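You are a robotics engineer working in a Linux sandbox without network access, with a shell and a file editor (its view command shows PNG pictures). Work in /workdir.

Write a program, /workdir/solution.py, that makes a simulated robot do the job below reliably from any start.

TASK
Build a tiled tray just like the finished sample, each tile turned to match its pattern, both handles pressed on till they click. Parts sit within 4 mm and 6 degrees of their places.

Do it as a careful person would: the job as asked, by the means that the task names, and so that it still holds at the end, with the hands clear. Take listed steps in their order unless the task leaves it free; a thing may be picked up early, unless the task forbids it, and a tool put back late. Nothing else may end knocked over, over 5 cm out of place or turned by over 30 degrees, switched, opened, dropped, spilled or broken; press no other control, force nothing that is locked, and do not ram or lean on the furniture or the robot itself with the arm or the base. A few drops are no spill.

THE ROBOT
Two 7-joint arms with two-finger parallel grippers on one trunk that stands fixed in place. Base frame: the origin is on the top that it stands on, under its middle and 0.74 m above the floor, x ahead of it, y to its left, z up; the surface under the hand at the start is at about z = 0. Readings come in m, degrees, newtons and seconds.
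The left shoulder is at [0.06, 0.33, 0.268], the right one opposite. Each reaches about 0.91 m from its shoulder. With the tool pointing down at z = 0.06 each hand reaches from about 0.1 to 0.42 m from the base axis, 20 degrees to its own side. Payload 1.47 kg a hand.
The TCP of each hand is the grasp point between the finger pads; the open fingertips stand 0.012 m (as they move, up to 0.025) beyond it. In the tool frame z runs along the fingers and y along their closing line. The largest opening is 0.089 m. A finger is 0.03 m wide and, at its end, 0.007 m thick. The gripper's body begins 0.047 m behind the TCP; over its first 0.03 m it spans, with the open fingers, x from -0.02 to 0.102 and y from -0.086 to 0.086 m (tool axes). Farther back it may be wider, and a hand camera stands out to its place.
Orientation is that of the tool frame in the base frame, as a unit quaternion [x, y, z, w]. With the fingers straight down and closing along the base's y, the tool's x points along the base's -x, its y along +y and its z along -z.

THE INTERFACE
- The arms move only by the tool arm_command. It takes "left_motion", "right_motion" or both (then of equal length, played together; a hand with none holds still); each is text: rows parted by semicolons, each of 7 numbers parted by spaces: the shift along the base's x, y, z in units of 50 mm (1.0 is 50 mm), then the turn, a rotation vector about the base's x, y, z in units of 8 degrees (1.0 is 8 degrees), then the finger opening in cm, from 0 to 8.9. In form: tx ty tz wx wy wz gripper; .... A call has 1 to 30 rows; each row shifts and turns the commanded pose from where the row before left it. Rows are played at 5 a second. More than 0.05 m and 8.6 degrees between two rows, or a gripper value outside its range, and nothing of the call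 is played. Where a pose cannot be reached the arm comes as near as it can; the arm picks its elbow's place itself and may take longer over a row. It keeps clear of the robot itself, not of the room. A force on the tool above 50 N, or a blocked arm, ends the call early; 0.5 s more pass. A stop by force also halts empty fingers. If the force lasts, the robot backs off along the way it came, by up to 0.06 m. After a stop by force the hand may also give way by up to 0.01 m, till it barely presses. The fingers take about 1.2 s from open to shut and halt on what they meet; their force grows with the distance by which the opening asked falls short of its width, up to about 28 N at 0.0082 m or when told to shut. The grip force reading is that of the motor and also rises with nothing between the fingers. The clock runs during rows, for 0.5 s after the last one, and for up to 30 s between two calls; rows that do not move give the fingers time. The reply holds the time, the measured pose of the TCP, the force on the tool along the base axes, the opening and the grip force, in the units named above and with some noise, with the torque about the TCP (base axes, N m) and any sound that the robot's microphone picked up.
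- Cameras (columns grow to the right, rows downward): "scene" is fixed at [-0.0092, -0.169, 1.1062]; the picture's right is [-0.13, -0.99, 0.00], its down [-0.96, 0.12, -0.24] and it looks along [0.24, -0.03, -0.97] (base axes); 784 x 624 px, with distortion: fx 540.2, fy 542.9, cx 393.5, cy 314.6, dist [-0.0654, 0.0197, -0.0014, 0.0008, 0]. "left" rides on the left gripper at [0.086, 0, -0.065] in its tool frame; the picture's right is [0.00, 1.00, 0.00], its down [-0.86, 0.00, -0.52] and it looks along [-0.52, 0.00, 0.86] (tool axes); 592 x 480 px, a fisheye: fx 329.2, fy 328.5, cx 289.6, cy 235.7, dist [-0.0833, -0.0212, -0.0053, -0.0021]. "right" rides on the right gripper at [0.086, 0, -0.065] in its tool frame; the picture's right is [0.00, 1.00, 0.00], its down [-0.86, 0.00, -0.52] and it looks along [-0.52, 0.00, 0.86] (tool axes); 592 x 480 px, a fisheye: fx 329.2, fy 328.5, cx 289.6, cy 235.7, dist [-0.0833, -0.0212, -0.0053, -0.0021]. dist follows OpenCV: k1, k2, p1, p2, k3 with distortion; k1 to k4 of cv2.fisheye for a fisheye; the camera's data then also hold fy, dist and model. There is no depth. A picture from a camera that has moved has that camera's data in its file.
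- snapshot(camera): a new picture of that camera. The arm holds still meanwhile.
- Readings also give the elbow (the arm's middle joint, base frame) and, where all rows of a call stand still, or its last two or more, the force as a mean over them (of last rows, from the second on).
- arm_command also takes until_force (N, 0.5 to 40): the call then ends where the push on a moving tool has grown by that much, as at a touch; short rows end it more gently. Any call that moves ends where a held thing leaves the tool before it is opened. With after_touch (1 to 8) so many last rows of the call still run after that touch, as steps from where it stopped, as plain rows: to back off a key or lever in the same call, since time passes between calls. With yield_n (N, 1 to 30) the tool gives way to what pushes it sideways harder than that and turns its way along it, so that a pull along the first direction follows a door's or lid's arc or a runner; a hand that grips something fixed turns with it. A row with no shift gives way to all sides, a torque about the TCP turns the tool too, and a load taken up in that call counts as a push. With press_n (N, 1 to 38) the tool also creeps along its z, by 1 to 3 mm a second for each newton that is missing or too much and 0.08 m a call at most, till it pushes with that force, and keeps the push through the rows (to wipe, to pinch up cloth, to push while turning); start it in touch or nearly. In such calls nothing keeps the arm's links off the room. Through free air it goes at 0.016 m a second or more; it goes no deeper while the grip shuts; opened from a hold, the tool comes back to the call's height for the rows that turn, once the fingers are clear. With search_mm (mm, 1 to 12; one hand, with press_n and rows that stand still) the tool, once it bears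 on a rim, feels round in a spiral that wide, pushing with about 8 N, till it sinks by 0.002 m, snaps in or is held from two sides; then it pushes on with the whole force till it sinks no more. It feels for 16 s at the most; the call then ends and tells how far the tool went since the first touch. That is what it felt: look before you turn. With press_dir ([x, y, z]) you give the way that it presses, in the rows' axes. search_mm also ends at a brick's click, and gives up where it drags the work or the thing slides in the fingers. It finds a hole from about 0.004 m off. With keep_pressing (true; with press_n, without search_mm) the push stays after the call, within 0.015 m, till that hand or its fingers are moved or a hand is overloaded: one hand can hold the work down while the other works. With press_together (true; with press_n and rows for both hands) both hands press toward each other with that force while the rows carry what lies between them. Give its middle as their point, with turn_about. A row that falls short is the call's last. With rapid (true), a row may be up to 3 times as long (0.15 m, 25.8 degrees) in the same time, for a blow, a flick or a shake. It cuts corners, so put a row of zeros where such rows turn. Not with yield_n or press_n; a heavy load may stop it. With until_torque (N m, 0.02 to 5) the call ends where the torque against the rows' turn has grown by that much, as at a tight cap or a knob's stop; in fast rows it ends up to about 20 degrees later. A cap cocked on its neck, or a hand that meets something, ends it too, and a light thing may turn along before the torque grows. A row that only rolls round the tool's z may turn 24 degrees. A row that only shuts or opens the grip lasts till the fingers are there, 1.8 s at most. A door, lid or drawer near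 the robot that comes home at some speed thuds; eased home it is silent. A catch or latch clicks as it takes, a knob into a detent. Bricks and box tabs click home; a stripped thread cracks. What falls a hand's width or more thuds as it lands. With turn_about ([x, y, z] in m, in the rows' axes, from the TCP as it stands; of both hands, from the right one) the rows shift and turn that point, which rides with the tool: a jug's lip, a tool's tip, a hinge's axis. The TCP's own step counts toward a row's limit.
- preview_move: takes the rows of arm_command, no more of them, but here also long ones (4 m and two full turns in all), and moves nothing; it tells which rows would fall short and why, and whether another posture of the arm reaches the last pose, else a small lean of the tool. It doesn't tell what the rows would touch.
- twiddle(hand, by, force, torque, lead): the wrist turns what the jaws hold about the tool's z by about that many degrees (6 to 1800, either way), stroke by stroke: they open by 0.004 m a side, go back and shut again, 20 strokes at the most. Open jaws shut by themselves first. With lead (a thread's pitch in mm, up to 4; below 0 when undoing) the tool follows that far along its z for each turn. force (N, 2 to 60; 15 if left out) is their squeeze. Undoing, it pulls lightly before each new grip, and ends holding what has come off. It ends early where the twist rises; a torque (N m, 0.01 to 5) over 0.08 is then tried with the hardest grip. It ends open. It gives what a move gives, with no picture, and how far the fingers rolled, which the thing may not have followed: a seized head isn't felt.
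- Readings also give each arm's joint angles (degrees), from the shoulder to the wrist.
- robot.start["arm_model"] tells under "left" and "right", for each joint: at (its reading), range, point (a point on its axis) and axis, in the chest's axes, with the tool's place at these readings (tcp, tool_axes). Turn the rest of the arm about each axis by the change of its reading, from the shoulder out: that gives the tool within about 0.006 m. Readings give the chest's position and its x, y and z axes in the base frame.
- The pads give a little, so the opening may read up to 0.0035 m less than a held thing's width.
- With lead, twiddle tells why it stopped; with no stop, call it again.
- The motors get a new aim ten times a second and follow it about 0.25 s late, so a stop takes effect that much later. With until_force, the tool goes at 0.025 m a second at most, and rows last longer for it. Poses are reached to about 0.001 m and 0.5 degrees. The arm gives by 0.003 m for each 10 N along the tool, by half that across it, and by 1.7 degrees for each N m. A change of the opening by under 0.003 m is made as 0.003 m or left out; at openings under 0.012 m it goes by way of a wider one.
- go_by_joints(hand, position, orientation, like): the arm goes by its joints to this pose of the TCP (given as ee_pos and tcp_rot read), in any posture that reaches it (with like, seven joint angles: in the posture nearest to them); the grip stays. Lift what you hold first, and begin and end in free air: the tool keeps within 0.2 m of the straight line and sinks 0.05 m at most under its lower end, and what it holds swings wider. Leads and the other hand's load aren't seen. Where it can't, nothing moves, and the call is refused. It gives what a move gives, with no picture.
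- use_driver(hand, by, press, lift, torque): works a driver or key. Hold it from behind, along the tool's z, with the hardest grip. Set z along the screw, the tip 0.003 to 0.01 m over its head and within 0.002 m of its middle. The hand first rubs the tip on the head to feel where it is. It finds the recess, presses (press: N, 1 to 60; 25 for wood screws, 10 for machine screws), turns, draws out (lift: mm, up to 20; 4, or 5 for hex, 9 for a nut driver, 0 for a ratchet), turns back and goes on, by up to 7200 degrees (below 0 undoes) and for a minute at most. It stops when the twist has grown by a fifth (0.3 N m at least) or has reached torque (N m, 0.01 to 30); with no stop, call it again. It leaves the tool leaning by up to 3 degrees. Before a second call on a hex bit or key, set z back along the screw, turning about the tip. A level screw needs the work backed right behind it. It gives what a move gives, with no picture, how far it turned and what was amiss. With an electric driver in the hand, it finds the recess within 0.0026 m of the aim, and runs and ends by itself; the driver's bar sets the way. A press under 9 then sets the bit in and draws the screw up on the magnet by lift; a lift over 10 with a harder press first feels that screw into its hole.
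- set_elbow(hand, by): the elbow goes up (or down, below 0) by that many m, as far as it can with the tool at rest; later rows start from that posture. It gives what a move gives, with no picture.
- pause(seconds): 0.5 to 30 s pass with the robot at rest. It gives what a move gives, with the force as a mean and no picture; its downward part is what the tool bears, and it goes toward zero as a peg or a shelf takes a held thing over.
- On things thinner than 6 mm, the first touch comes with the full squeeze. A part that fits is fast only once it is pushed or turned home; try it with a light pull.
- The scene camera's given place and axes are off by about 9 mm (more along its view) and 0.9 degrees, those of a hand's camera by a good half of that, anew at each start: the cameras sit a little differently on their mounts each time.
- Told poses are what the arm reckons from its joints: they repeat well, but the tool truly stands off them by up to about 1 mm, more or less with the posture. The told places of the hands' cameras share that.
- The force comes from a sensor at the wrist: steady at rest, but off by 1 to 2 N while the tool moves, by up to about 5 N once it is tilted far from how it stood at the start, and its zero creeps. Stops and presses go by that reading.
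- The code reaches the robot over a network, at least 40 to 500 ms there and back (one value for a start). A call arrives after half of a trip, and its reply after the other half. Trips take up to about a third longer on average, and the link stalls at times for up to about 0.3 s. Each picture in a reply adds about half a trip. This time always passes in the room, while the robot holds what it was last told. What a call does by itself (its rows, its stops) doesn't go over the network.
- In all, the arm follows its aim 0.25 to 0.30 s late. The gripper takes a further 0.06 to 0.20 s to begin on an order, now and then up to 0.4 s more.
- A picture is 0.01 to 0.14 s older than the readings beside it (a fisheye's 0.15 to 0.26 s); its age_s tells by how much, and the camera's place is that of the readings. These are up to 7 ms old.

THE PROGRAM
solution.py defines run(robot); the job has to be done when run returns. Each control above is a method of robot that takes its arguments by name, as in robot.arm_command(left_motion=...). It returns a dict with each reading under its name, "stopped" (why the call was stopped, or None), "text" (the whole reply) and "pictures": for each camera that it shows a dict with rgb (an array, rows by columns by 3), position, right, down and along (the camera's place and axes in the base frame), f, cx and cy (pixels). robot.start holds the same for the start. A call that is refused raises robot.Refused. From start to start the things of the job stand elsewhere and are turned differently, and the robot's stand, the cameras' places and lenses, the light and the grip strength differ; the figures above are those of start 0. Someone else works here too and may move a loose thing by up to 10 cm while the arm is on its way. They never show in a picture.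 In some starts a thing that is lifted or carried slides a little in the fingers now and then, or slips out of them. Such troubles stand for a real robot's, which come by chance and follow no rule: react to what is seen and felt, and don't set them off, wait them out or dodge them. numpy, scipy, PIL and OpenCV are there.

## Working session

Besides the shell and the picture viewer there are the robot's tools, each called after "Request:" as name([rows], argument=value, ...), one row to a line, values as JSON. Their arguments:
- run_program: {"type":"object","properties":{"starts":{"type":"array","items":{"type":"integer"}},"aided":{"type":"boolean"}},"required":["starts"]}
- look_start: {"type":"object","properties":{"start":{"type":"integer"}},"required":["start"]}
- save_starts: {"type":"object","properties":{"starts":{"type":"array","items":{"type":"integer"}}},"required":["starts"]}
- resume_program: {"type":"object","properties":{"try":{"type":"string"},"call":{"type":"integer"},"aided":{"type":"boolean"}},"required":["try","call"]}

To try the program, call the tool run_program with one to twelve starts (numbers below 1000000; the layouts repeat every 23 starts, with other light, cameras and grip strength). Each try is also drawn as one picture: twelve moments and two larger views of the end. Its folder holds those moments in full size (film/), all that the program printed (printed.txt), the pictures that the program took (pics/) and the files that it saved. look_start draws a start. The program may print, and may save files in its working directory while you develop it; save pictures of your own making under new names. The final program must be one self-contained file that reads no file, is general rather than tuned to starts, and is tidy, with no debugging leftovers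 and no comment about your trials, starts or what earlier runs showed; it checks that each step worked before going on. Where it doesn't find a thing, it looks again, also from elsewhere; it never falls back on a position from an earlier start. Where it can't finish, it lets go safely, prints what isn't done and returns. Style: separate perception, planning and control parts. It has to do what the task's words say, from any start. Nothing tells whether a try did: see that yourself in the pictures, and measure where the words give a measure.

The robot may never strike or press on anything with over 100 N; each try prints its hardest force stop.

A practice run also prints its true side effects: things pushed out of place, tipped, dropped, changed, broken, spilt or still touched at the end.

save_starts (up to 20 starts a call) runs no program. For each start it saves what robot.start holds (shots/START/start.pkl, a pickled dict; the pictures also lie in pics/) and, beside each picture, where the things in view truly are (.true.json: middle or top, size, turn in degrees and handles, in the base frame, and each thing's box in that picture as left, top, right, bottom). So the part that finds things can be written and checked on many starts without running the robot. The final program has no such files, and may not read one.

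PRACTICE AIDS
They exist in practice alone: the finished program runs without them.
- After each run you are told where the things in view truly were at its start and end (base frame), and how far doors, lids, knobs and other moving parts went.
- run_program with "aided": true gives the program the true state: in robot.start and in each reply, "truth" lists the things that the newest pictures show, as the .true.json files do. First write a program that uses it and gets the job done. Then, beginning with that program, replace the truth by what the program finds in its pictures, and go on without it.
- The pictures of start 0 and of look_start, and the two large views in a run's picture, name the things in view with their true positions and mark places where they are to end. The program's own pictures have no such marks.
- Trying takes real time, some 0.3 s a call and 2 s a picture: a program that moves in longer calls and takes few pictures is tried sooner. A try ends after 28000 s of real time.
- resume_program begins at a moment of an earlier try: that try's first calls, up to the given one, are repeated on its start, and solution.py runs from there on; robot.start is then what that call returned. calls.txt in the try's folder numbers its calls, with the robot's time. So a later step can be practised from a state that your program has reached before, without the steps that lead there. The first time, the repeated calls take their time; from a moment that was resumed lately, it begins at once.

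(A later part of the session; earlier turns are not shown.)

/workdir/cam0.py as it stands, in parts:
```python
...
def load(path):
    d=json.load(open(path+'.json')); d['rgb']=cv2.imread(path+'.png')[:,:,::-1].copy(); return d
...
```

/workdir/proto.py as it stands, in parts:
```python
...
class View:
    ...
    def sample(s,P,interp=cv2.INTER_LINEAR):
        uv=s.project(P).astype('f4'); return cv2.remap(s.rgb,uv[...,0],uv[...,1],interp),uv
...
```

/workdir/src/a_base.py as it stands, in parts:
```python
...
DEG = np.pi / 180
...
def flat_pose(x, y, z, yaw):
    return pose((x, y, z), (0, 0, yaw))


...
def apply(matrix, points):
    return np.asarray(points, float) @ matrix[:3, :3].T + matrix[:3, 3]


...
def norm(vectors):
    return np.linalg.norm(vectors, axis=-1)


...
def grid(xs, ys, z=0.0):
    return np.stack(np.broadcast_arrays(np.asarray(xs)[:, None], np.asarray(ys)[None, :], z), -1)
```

View /workdir/view/a.jpg

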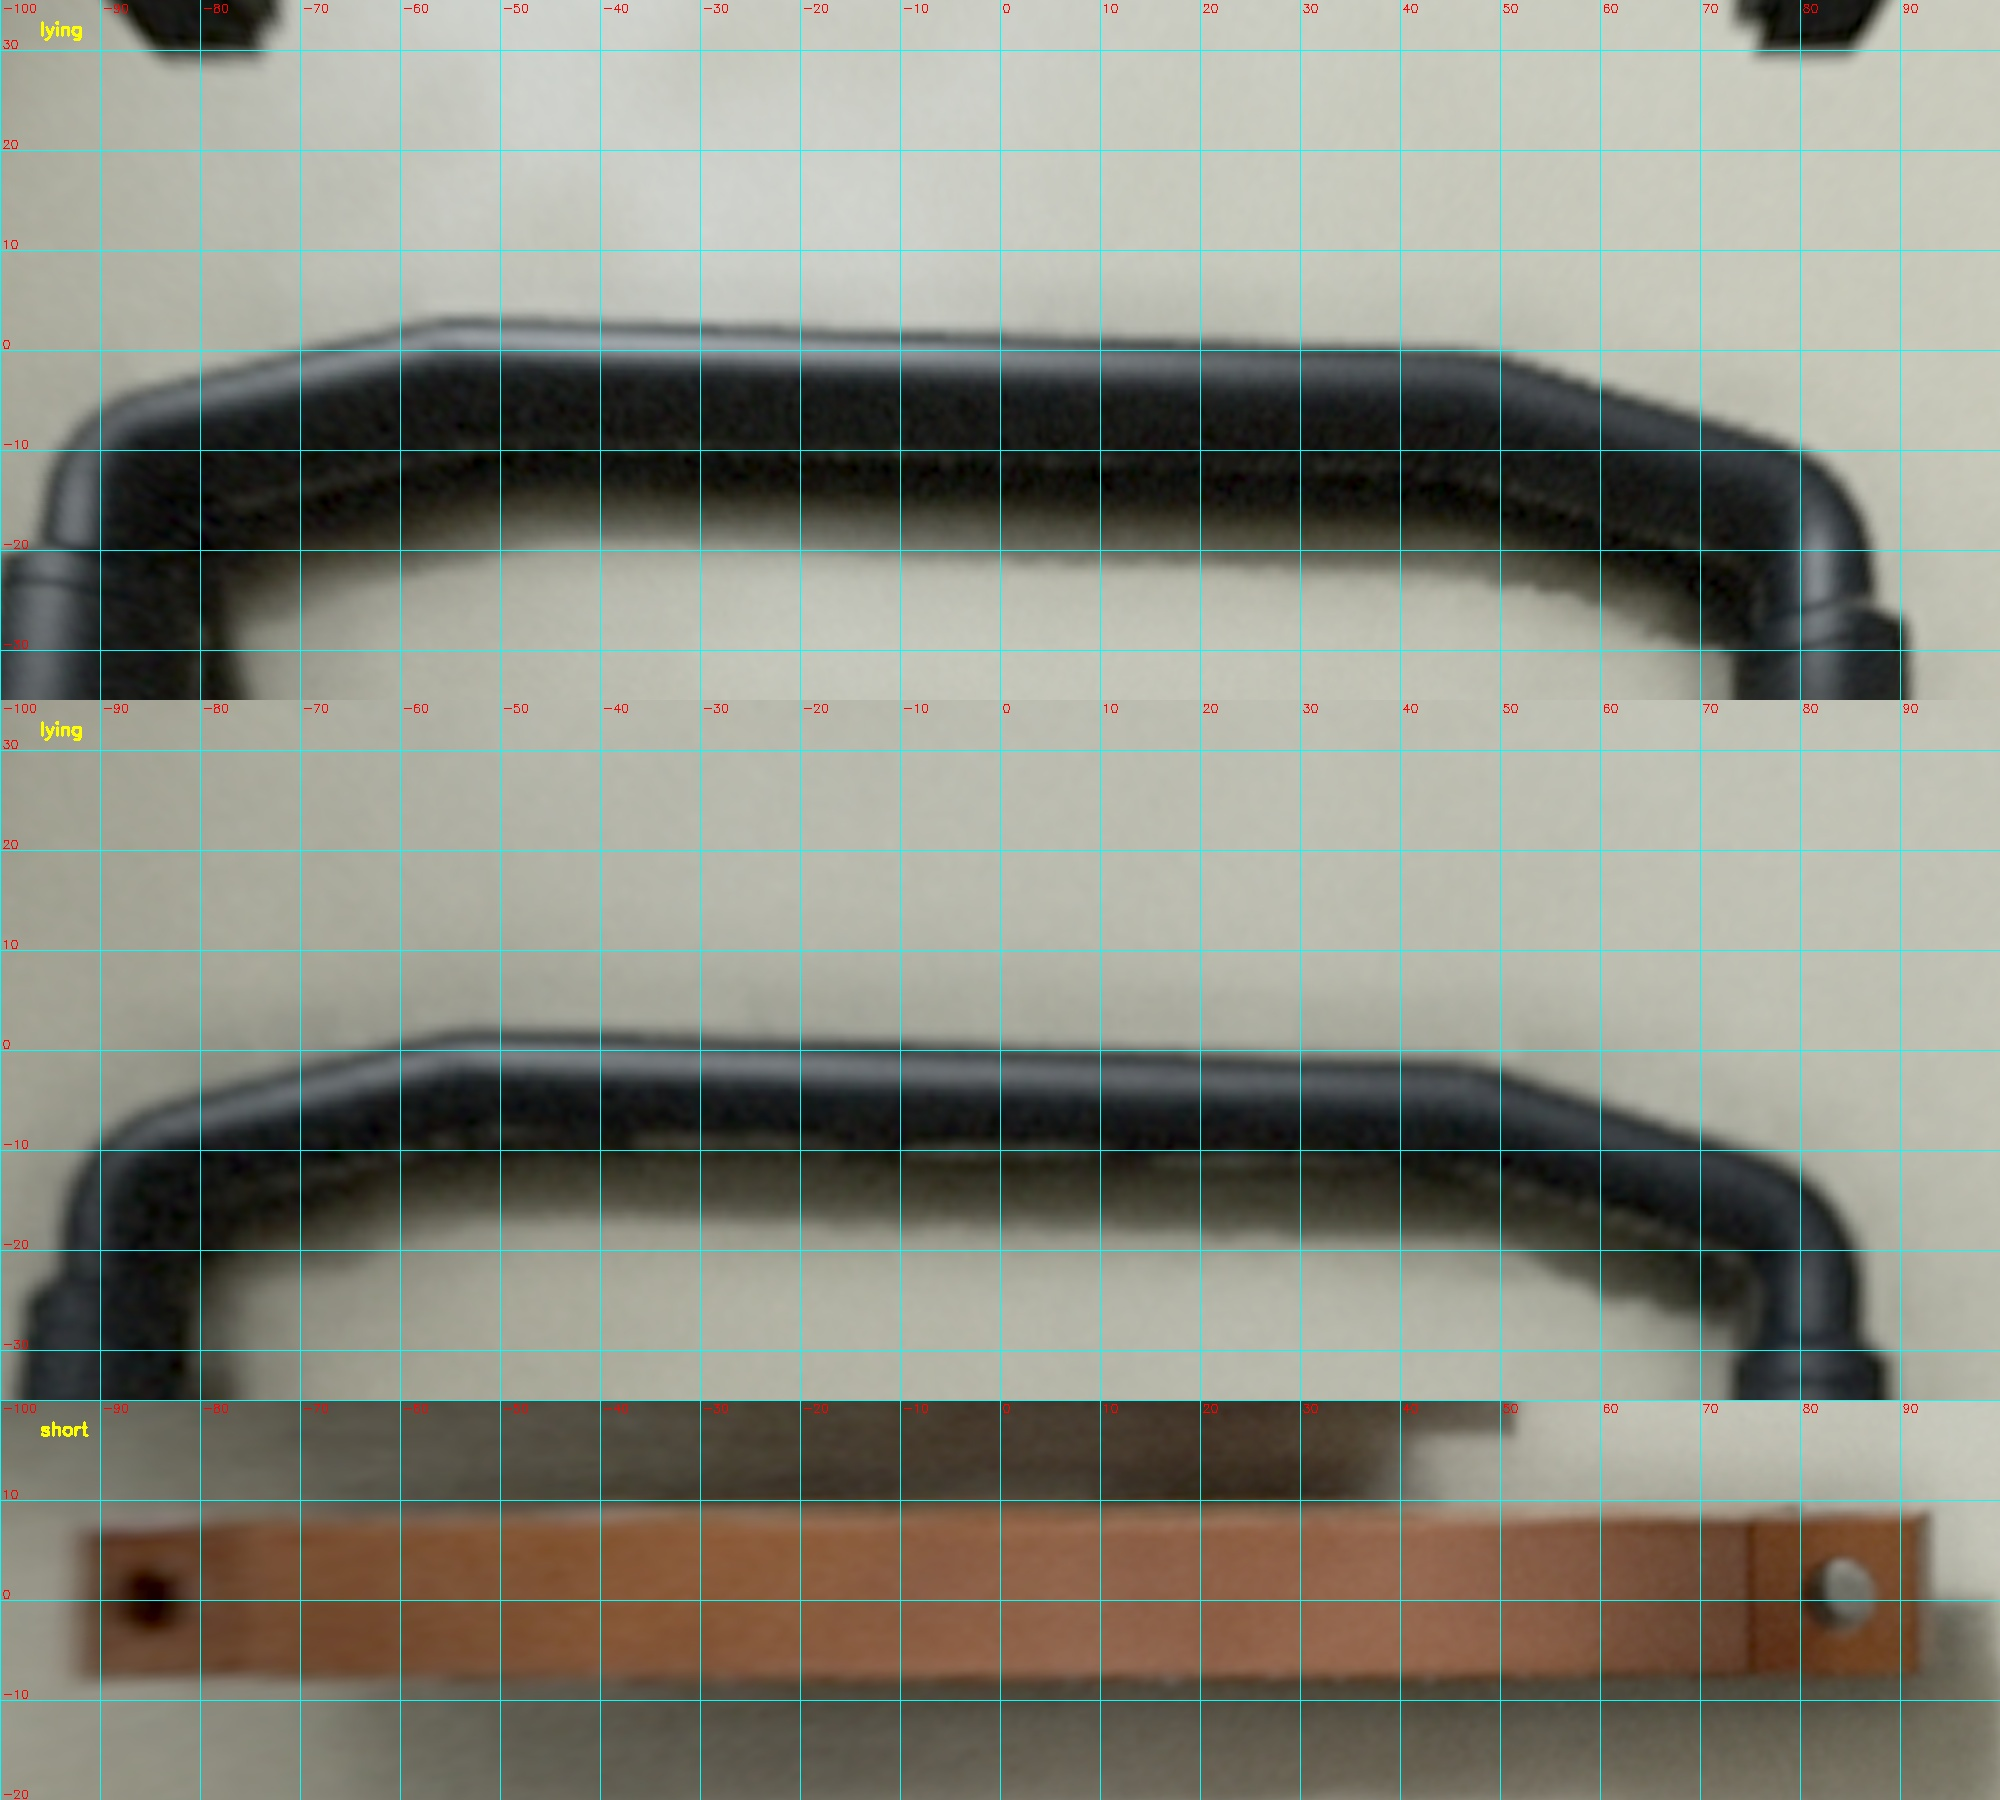

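View /workdir/view/b.jpg

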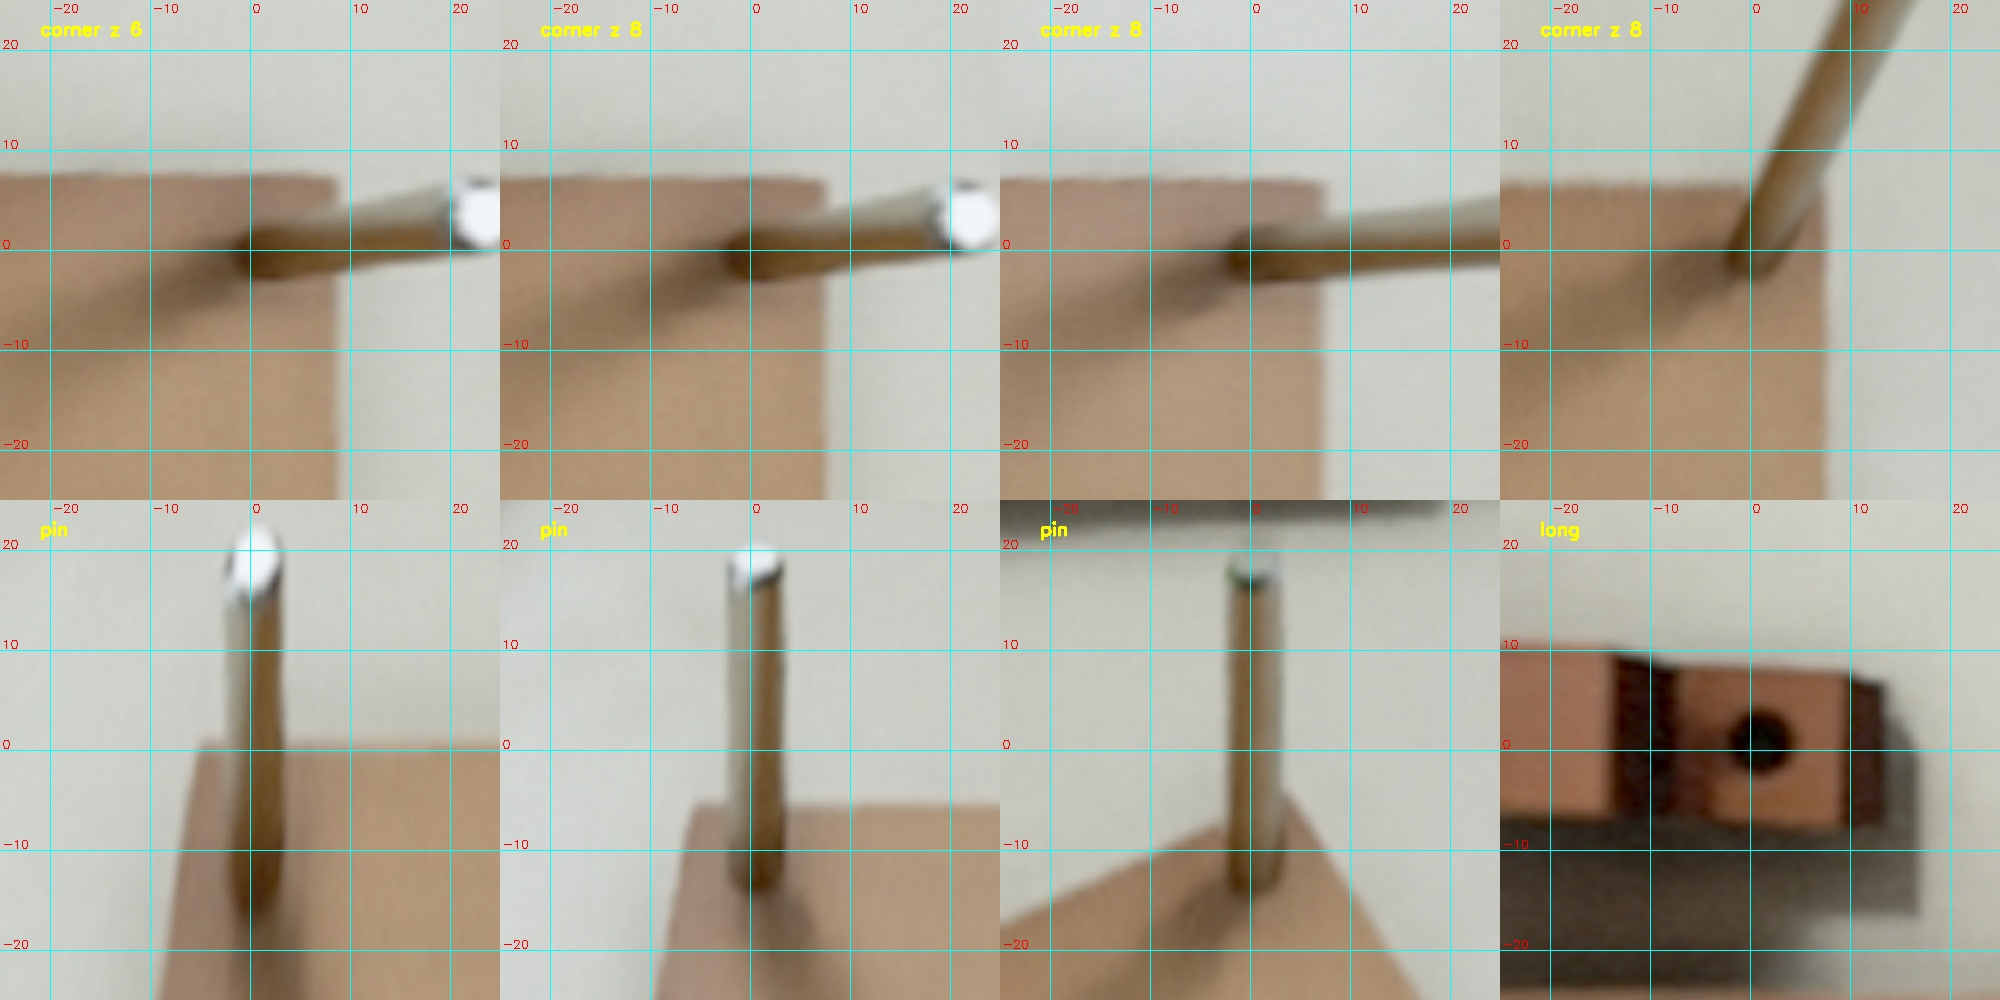

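```bash
cd /workdir; cat > t8.py <<'E'
from proto import *
import json
for s in range(23):
    S=pickle.load(open(f'shots/{s}/start.pkl','rb')); v=View(S['pictures']['right'],S['right_ee_pos'])
    th=json.load(open(f'shots/{s}/pics/000_right.true.json'))['things']
    def get(P):
        I,uv=v.sample(P); ok=(uv[...,1]>5)&(uv[...,1]<270)&(norm(uv-[290,236])<280); return I[ok]
    ry=np.mean([t['centre'][1] for t in json.load(open(f'shots/{s}/pics/000_scene.true.json'))['things'] if 'tile' in t['name']])
    T=get(grid(np.arange(0,.7,.01),ry+np.arange(-.85,-.15,.01))); w=np.median(T[T.sum(1)>np.median(T.sum(1))],0)
    def st(I):
        if len(I)<5: return ''
        I=I/w; L=np.log(I+.02); f=np.c_[I[:,0],L[:,0]-L[:,1],L[:,1]-L[:,2]]; return ' '.join(str(np.percentile(f[:,k],[5,50,95])) for k in range(3))
    B=[get(apply(flat_pose(*t['centre'][:2],.008,t['yaw']*DEG),grid(np.arange(-.1,.1,.005),np.arange(-.075,.075,.005)))) for t in th if t['name']=='tray bottom']
    R=np.vstack([np.zeros((0,3))]+[get(apply(flat_pose(*t['centre'][:2],.012,t['yaw']*DEG),grid(np.arange(-.06,.06,.003),np.arange(-.012,.012,.002)))) for t in th if 'rail' in t['name']]); R=R[(R[:,0]/w[0])>1.35*R[:,1]/w[1]]
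    noise=np.median(abs(v.rgb-cv2.GaussianBlur(v.rgb,(0,0),1.5))[50:250,150:450])*255
    print(s,'%.2f'%ry,w,'n%.1f'%noise,'B',st(B[0]) if B else '','R',st(R))
E
python3 t8.py
```

```text
0 -0.05 [0.68 0.69 0.63] n0.7 B  R [0.1  0.49 0.62] [0.33 0.6  0.93] [0.24 0.4  0.66]
1 0.25 [0.61 0.58 0.47] n1.7 B [0.4  0.51 0.74] [0.37 0.44 0.54] [0.38 0.51 0.72] R [0.48 0.59 0.65] [0.43 0.72 0.82] [0.29 0.7  1.03]
2 0.25 [0.57 0.52 0.42] n1.2 B [0.54 0.65 0.82] [0.35 0.42 0.49] [0.36 0.45 0.6 ] R [0.21 0.46 0.67] [0.52 0.78 1.16] [0.31 0.73 1.1 ]
3 0.25 [0.62 0.57 0.45] n1.0 B [0.62 0.66 0.86] [0.36 0.42 0.46] [0.3  0.4  0.55] R [0.25 0.45 0.65] [0.62 0.77 0.97] [0.46 0.75 1.06]
4 0.30 [0.55 0.51 0.44] n1.6 B [0.56 0.73 0.9 ] [0.3  0.36 0.45] [0.19 0.26 0.43] R [0.2  0.38 0.47] [0.44 0.81 1.07] [0.37 0.7  1.03]
5 0.05 [0.52 0.51 0.44] n0.8 B [0.6  0.72 0.92] [0.34 0.39 0.45] [0.3  0.37 0.46] R [0.18 0.47 0.72] [0.47 0.66 1.05] [0.28 0.48 0.93]
6 -0.05 [0.75 0.73 0.67] n0.5 B [0.62 0.77 0.89] [0.3  0.35 0.4 ] [0.28 0.32 0.36] R [0.07 0.23 0.47] [0.46 0.79 1.18] [0.27 0.58 0.91]
7 0.35 [0.67 0.59 0.47] n1.2 B [0.56 0.65 0.8 ] [0.34 0.4  0.46] [0.31 0.37 0.44] R [0.36 0.6  0.66] [0.52 0.69 0.79] [0.42 0.62 0.89]
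8 0.25 [0.51 0.47 0.39] n0.9 B [0.62 0.7  0.84] [0.34 0.41 0.47] [0.3  0.38 0.47] R [0.31 0.51 0.57] [0.5  0.8  0.94] [0.48 0.87 1.18]
9 0.25 [0.53 0.5  0.43] n0.8 B [0.77 0.87 1.01] [0.27 0.33 0.39] [0.16 0.23 0.34] R [0.28 0.47 0.59] [0.51 0.75 0.86] [0.43 0.77 1.07]
10 -0.15 [0.57 0.54 0.46] n1.5 B [0.56 0.63 0.77] [0.36 0.44 0.49] [0.38 0.44 0.51] R [0.24 0.32 0.39] [0.4  0.84 1.1 ] [0.27 0.77 1.36]
11 0.35 [0.39 0.36 0.29] n0.6 B [0.74 0.95 1.16] [0.28 0.34 0.43] [0.22 0.3  0.42] R [0.2  0.42 0.6 ] [0.49 0.9  1.26] [0.3  0.78 1.1 ]
12 0.25 [0.58 0.58 0.52] n0.8 B [0.53 0.69 0.84] [0.3  0.36 0.41] [0.26 0.32 0.4 ] R [0.35 0.51 0.6 ] [0.47 0.72 0.79] [0.33 0.67 0.86]
13 0.05 [0.68 0.6  0.48] n1.7 B [0.55 0.68 0.84] [0.32 0.38 0.44] [0.25 0.32 0.41] R [0.35 0.53 0.59] [0.61 0.74 0.87] [0.53 0.79 1.1 ]
14 0.05 [0.62 0.57 0.46] n1.1 B [0.51 0.66 0.84] [0.31 0.37 0.46] [0.21 0.3  0.54] R [0.4  0.59 0.65] [0.49 0.62 0.68] [0.32 0.42 0.55]
15 0.25 [0.56 0.53 0.45] n0.8 B [0.54 0.71 0.87] [0.29 0.35 0.43] [0.21 0.28 0.39] R [0.28 0.52 0.62] [0.52 0.76 0.92] [0.36 0.67 0.93]
16 0.25 [0.67 0.64 0.56] n0.7 B [0.47 0.55 0.66] [0.38 0.43 0.49] [0.36 0.42 0.49] R [0.44 0.54 0.69] [0.46 0.71 0.78] [0.34 0.66 0.87]
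17 0.05 [0.52 0.49 0.41] n0.6 B [0.74 0.86 1.  ] [0.26 0.3  0.36] [0.1  0.17 0.26] R [0.2  0.48 0.57] [0.56 0.71 0.89] [0.43 0.6  0.82]
18 -0.05 [0.63 0.59 0.49] n0.9 B [0.57 0.67 0.77] [0.35 0.4  0.47] [0.34 0.41 0.5 ] R [0.11 0.25 0.34] [0.58 0.95 1.24] [0.33 0.69 1.01]
19 0.25 [0.51 0.45 0.34] n0.8 B [0.52 0.67 0.82] [0.34 0.41 0.51] [0.32 0.42 0.64] R [0.19 0.38 0.56] [0.67 0.9  1.13] [0.42 0.87 1.18]
20 -0.15 [0.71 0.68 0.56] n1.0 B [0.57 0.67 0.79] [0.33 0.39 0.45] [0.31 0.38 0.45] R [0.34 0.58 0.69] [0.36 0.63 0.76] [0.2  0.48 0.85]
21 0.35 [0.58 0.52 0.43] n1.3 B [0.52 0.77 0.99] [0.31 0.38 0.49] [0.26 0.35 0.63] R [0.31 0.45 0.54] [0.39 0.79 0.95] [0.26 0.77 1.14]
22 -0.05 [0.63 0.62 0.57] n0.6 B  R [0.24 0.35 0.39] [0.63 0.74 0.93] [0.54 0.72 0.96]
```

```bash
cd /workdir && ls -la && cat src/a_base.py && cat xlib.py
```

```text
total 108
drwxr-xr-x  8 agent agent 4096 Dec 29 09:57 .
drwxr-xr-x 22 root  root  4096 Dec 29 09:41 ..
-rw-r--r--  1 agent agent 2614 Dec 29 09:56 cal4.pkl
-rw-r--r--  1 agent agent 1485 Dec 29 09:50 cam0.py
-rw-r--r--  1 agent agent  888 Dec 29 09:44 lay.py
-rw-r--r--  1 agent agent  513 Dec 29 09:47 mont.py
-rw-r--r--  1 agent agent  593 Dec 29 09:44 montage.py
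drwxr-xr-x  2 agent agent 4096 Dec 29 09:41 pics
-rw-r--r--  1 agent agent  679 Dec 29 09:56 pp.pkl
-rw-r--r--  1 agent agent 6686 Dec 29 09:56 proto.py
drwxr-xr-x  4 agent agent 4096 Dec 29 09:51 runs
drwxr-xr-x 25 agent agent 4096 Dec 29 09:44 shots
-rw-r--r--  1 agent agent 4597 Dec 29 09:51 solution.py
drwxr-xr-x  2 agent agent 4096 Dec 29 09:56 src
drwxr-xr-x  3 agent agent 4096 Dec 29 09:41 start0
-rw-r--r--  1 agent agent  674 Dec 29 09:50 t1.py
-rw-r--r--  1 agent agent 1369 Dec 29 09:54 t2.py
-rw-r--r--  1 agent agent  348 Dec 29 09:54 t3.py
-rw-r--r--  1 agent agent  830 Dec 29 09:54 t4.py
-rw-r--r--  1 agent agent  435 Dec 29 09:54 t5.py
-rw-r--r--  1 agent agent 1383 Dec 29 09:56 t6.py
-rw-r--r--  1 agent agent 1485 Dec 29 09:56 t7.py
-rw-r--r--  1 agent agent 1327 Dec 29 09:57 t8.py
drwxr-xr-x  2 agent agent 4096 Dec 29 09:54 view
-rw-r--r--  1 agent agent 2456 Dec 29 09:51 xlib.py
"""Builds the tiled tray: long rails, twelve tiles, short rails, two handles.

The file has five parts: geometry, what is known of the parts, perception, planning and control.
Lengths are in metres and angles in radians unless a name says otherwise. Poses are 4 x 4 matrices.
"""
import functools
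import itertools

import cv2
import numpy as np
from scipy.optimize import least_squares
from scipy.spatial.transform import Rotation

# ======================================================================================
# Geometry
# ======================================================================================

MM = 0.001
DEG = np.pi / 180
X, Y, Z = np.eye(3)


def pose(position=(0, 0, 0), rotvec=(0, 0, 0)):
    matrix = np.eye(4)
    matrix[:3, :3] = cv2.Rodrigues(np.array(rotvec, float))[0]
    matrix[:3, 3] = position
    return matrix


def shift(x=0.0, y=0.0, z=0.0):
    return pose((x, y, z))


def turn(axis, angle):
    return pose(rotvec=axis * angle)


def flat_pose(x, y, z, yaw):
    return pose((x, y, z), (0, 0, yaw))


def inverse(matrix):
    result = np.eye(4)
    result[:3, :3] = matrix[:3, :3].T
    result[:3, 3] = -matrix[:3, :3].T @ matrix[:3, 3]
    return result


def apply(matrix, points):
    return np.asarray(points, float) @ matrix[:3, :3].T + matrix[:3, 3]


def rotvec_of(matrix):
    return Rotation.from_matrix(matrix[:3, :3]).as_rotvec()


def yaw_of(matrix):
    return np.arctan2(matrix[1, 0], matrix[0, 0])


def tilt_of(matrix):
    return np.arccos(np.clip(matrix[2, 2], -1, 1))


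def wrap(angle, period=2 * np.pi):
    return (angle + period / 2) % period - period / 2


def norm(vectors):
    return np.linalg.norm(vectors, axis=-1)


def unit(vectors):
    return vectors / np.maximum(norm(vectors), 1e-12)[..., None]


def gap_between(a, b):
    """Distance and angle from pose a to pose b."""
    return norm(a[:3, 3] - b[:3, 3]), norm(rotvec_of(inverse(a) @ b))


def blend(a, b, share):
    """The pose that lies that share of the straight way from a to b."""
    result = pose(rotvec=share * rotvec_of(b @ inverse(a))) @ a
    result[:3, 3] = a[:3, 3] + share * (b[:3, 3] - a[:3, 3])
    return result


def tool_pose(position, yaw, pitch=0.0):
    """Tool pointing down with its camera facing along yaw; pitch turns the camera's gaze downward."""
    return pose(position, (0, 0, yaw)) @ turn(Y, pitch + np.pi)


def grid(xs, ys, z=0.0):
    return np.stack(np.broadcast_arrays(np.asarray(xs)[:, None], np.asarray(ys)[None, :], z), -1)


import numpy as np, time, pickle
from scipy.spatial.transform import Rotation as Rot
np.set_printoptions(precision=4,suppress=True,linewidth=160)
DOWN=Rot.from_quat([0,1,0,0])
def ori(yaw,pitch=0,roll=0):
    return Rot.from_euler('z',yaw,degrees=True)*Rot.from_euler('y',pitch,degrees=True)*Rot.from_euler('x',roll,degrees=True)*DOWN
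class X:
    def __init__(s,robot):
        s.r=robot; s.st=dict(robot.start); s.cmd={}; s.g={'left':8.9,'right':8.9}; s.log=[]
        for h in ('left','right'): s.sync(h)
    def sync(s,h): s.cmd[h]=(np.array(s.st[h+'_ee_pos']),Rot.from_quat(s.st[h+'_tcp_rot']))
    def note(s,h,tag,t):
        st=s.st; p,R=s.cmd[h]
        s.log.append((tag,h,p,R.as_quat(),{k:v for k,v in st.items() if k not in('pictures',)}))
        print(tag,h,'%.1fs'%(time.time()-t),'t',st.get('t'),'p',st[h+'_ee_pos'],'e',(np.array(st[h+'_ee_pos'])-p)*1000,(Rot.from_quat(st[h+'_tcp_rot'])*R.inv()).as_rotvec(degrees=True).round(1),'q',st[h+'_joint angles'],'F',st[h+'_contact_force'],'w',st[h+'_gripper_width'],st[h+'_gripper_force'],st['stopped'] or '')
        extra={k:v for k,v in st.items() if not k.startswith(('left','right','chest')) and k not in('t','text','stopped','pictures','truth')}
        if extra: print('    ',extra)
    def move(s,h,p=None,R=None,g=None,step=0.04,hold=0,**kw):
        p0,R0=s.cmd[h]
        p=p0 if p is None else np.array(p,float); R=R0 if R is None else R
        if g is not None: s.g[h]=g
        d=p-p0; w=(R*R0.inv()).as_rotvec(degrees=True)
        n=min(30-hold,int(max(np.linalg.norm(d)/step,np.linalg.norm(w)/8))+1)
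        row=' '.join('%.5f'%v for v in [*(d/n/0.05),*(w/n/8),s.g[h]])
        t=time.time()
        s.st=s.r.arm_command(**{h+'_motion':';'.join([row]*n+['0 0 0 0 0 0 %.3f'%s.g[h]]*hold)},**kw)
        s.cmd[h]=(p,R)
        s.note(h,'move',t)
        if s.st['stopped']: s.sync(h)
    def joints(s,h,p,R,like=None):
        t=time.time()
        try:
            kw={} if like is None else {'like':list(like)}
            s.st=s.r.go_by_joints(hand=h,position=list(p),orientation=list(map(float,R.as_quat())),**kw)
        except s.r.Refused as e: print('REFUSED',e); return False
        s.cmd[h]=(np.array(p,float),R); s.note(h,'joints',t)
        if s.st['stopped']: s.sync(h)
        return True
    def snap(s,h):
        r=s.r.snapshot(camera=h); s.log.append(('snap',h,r['pictures'][h],r.get('truth'))); return r
    def save(s): pickle.dump(s.log,open('log.pkl','wb'))
```

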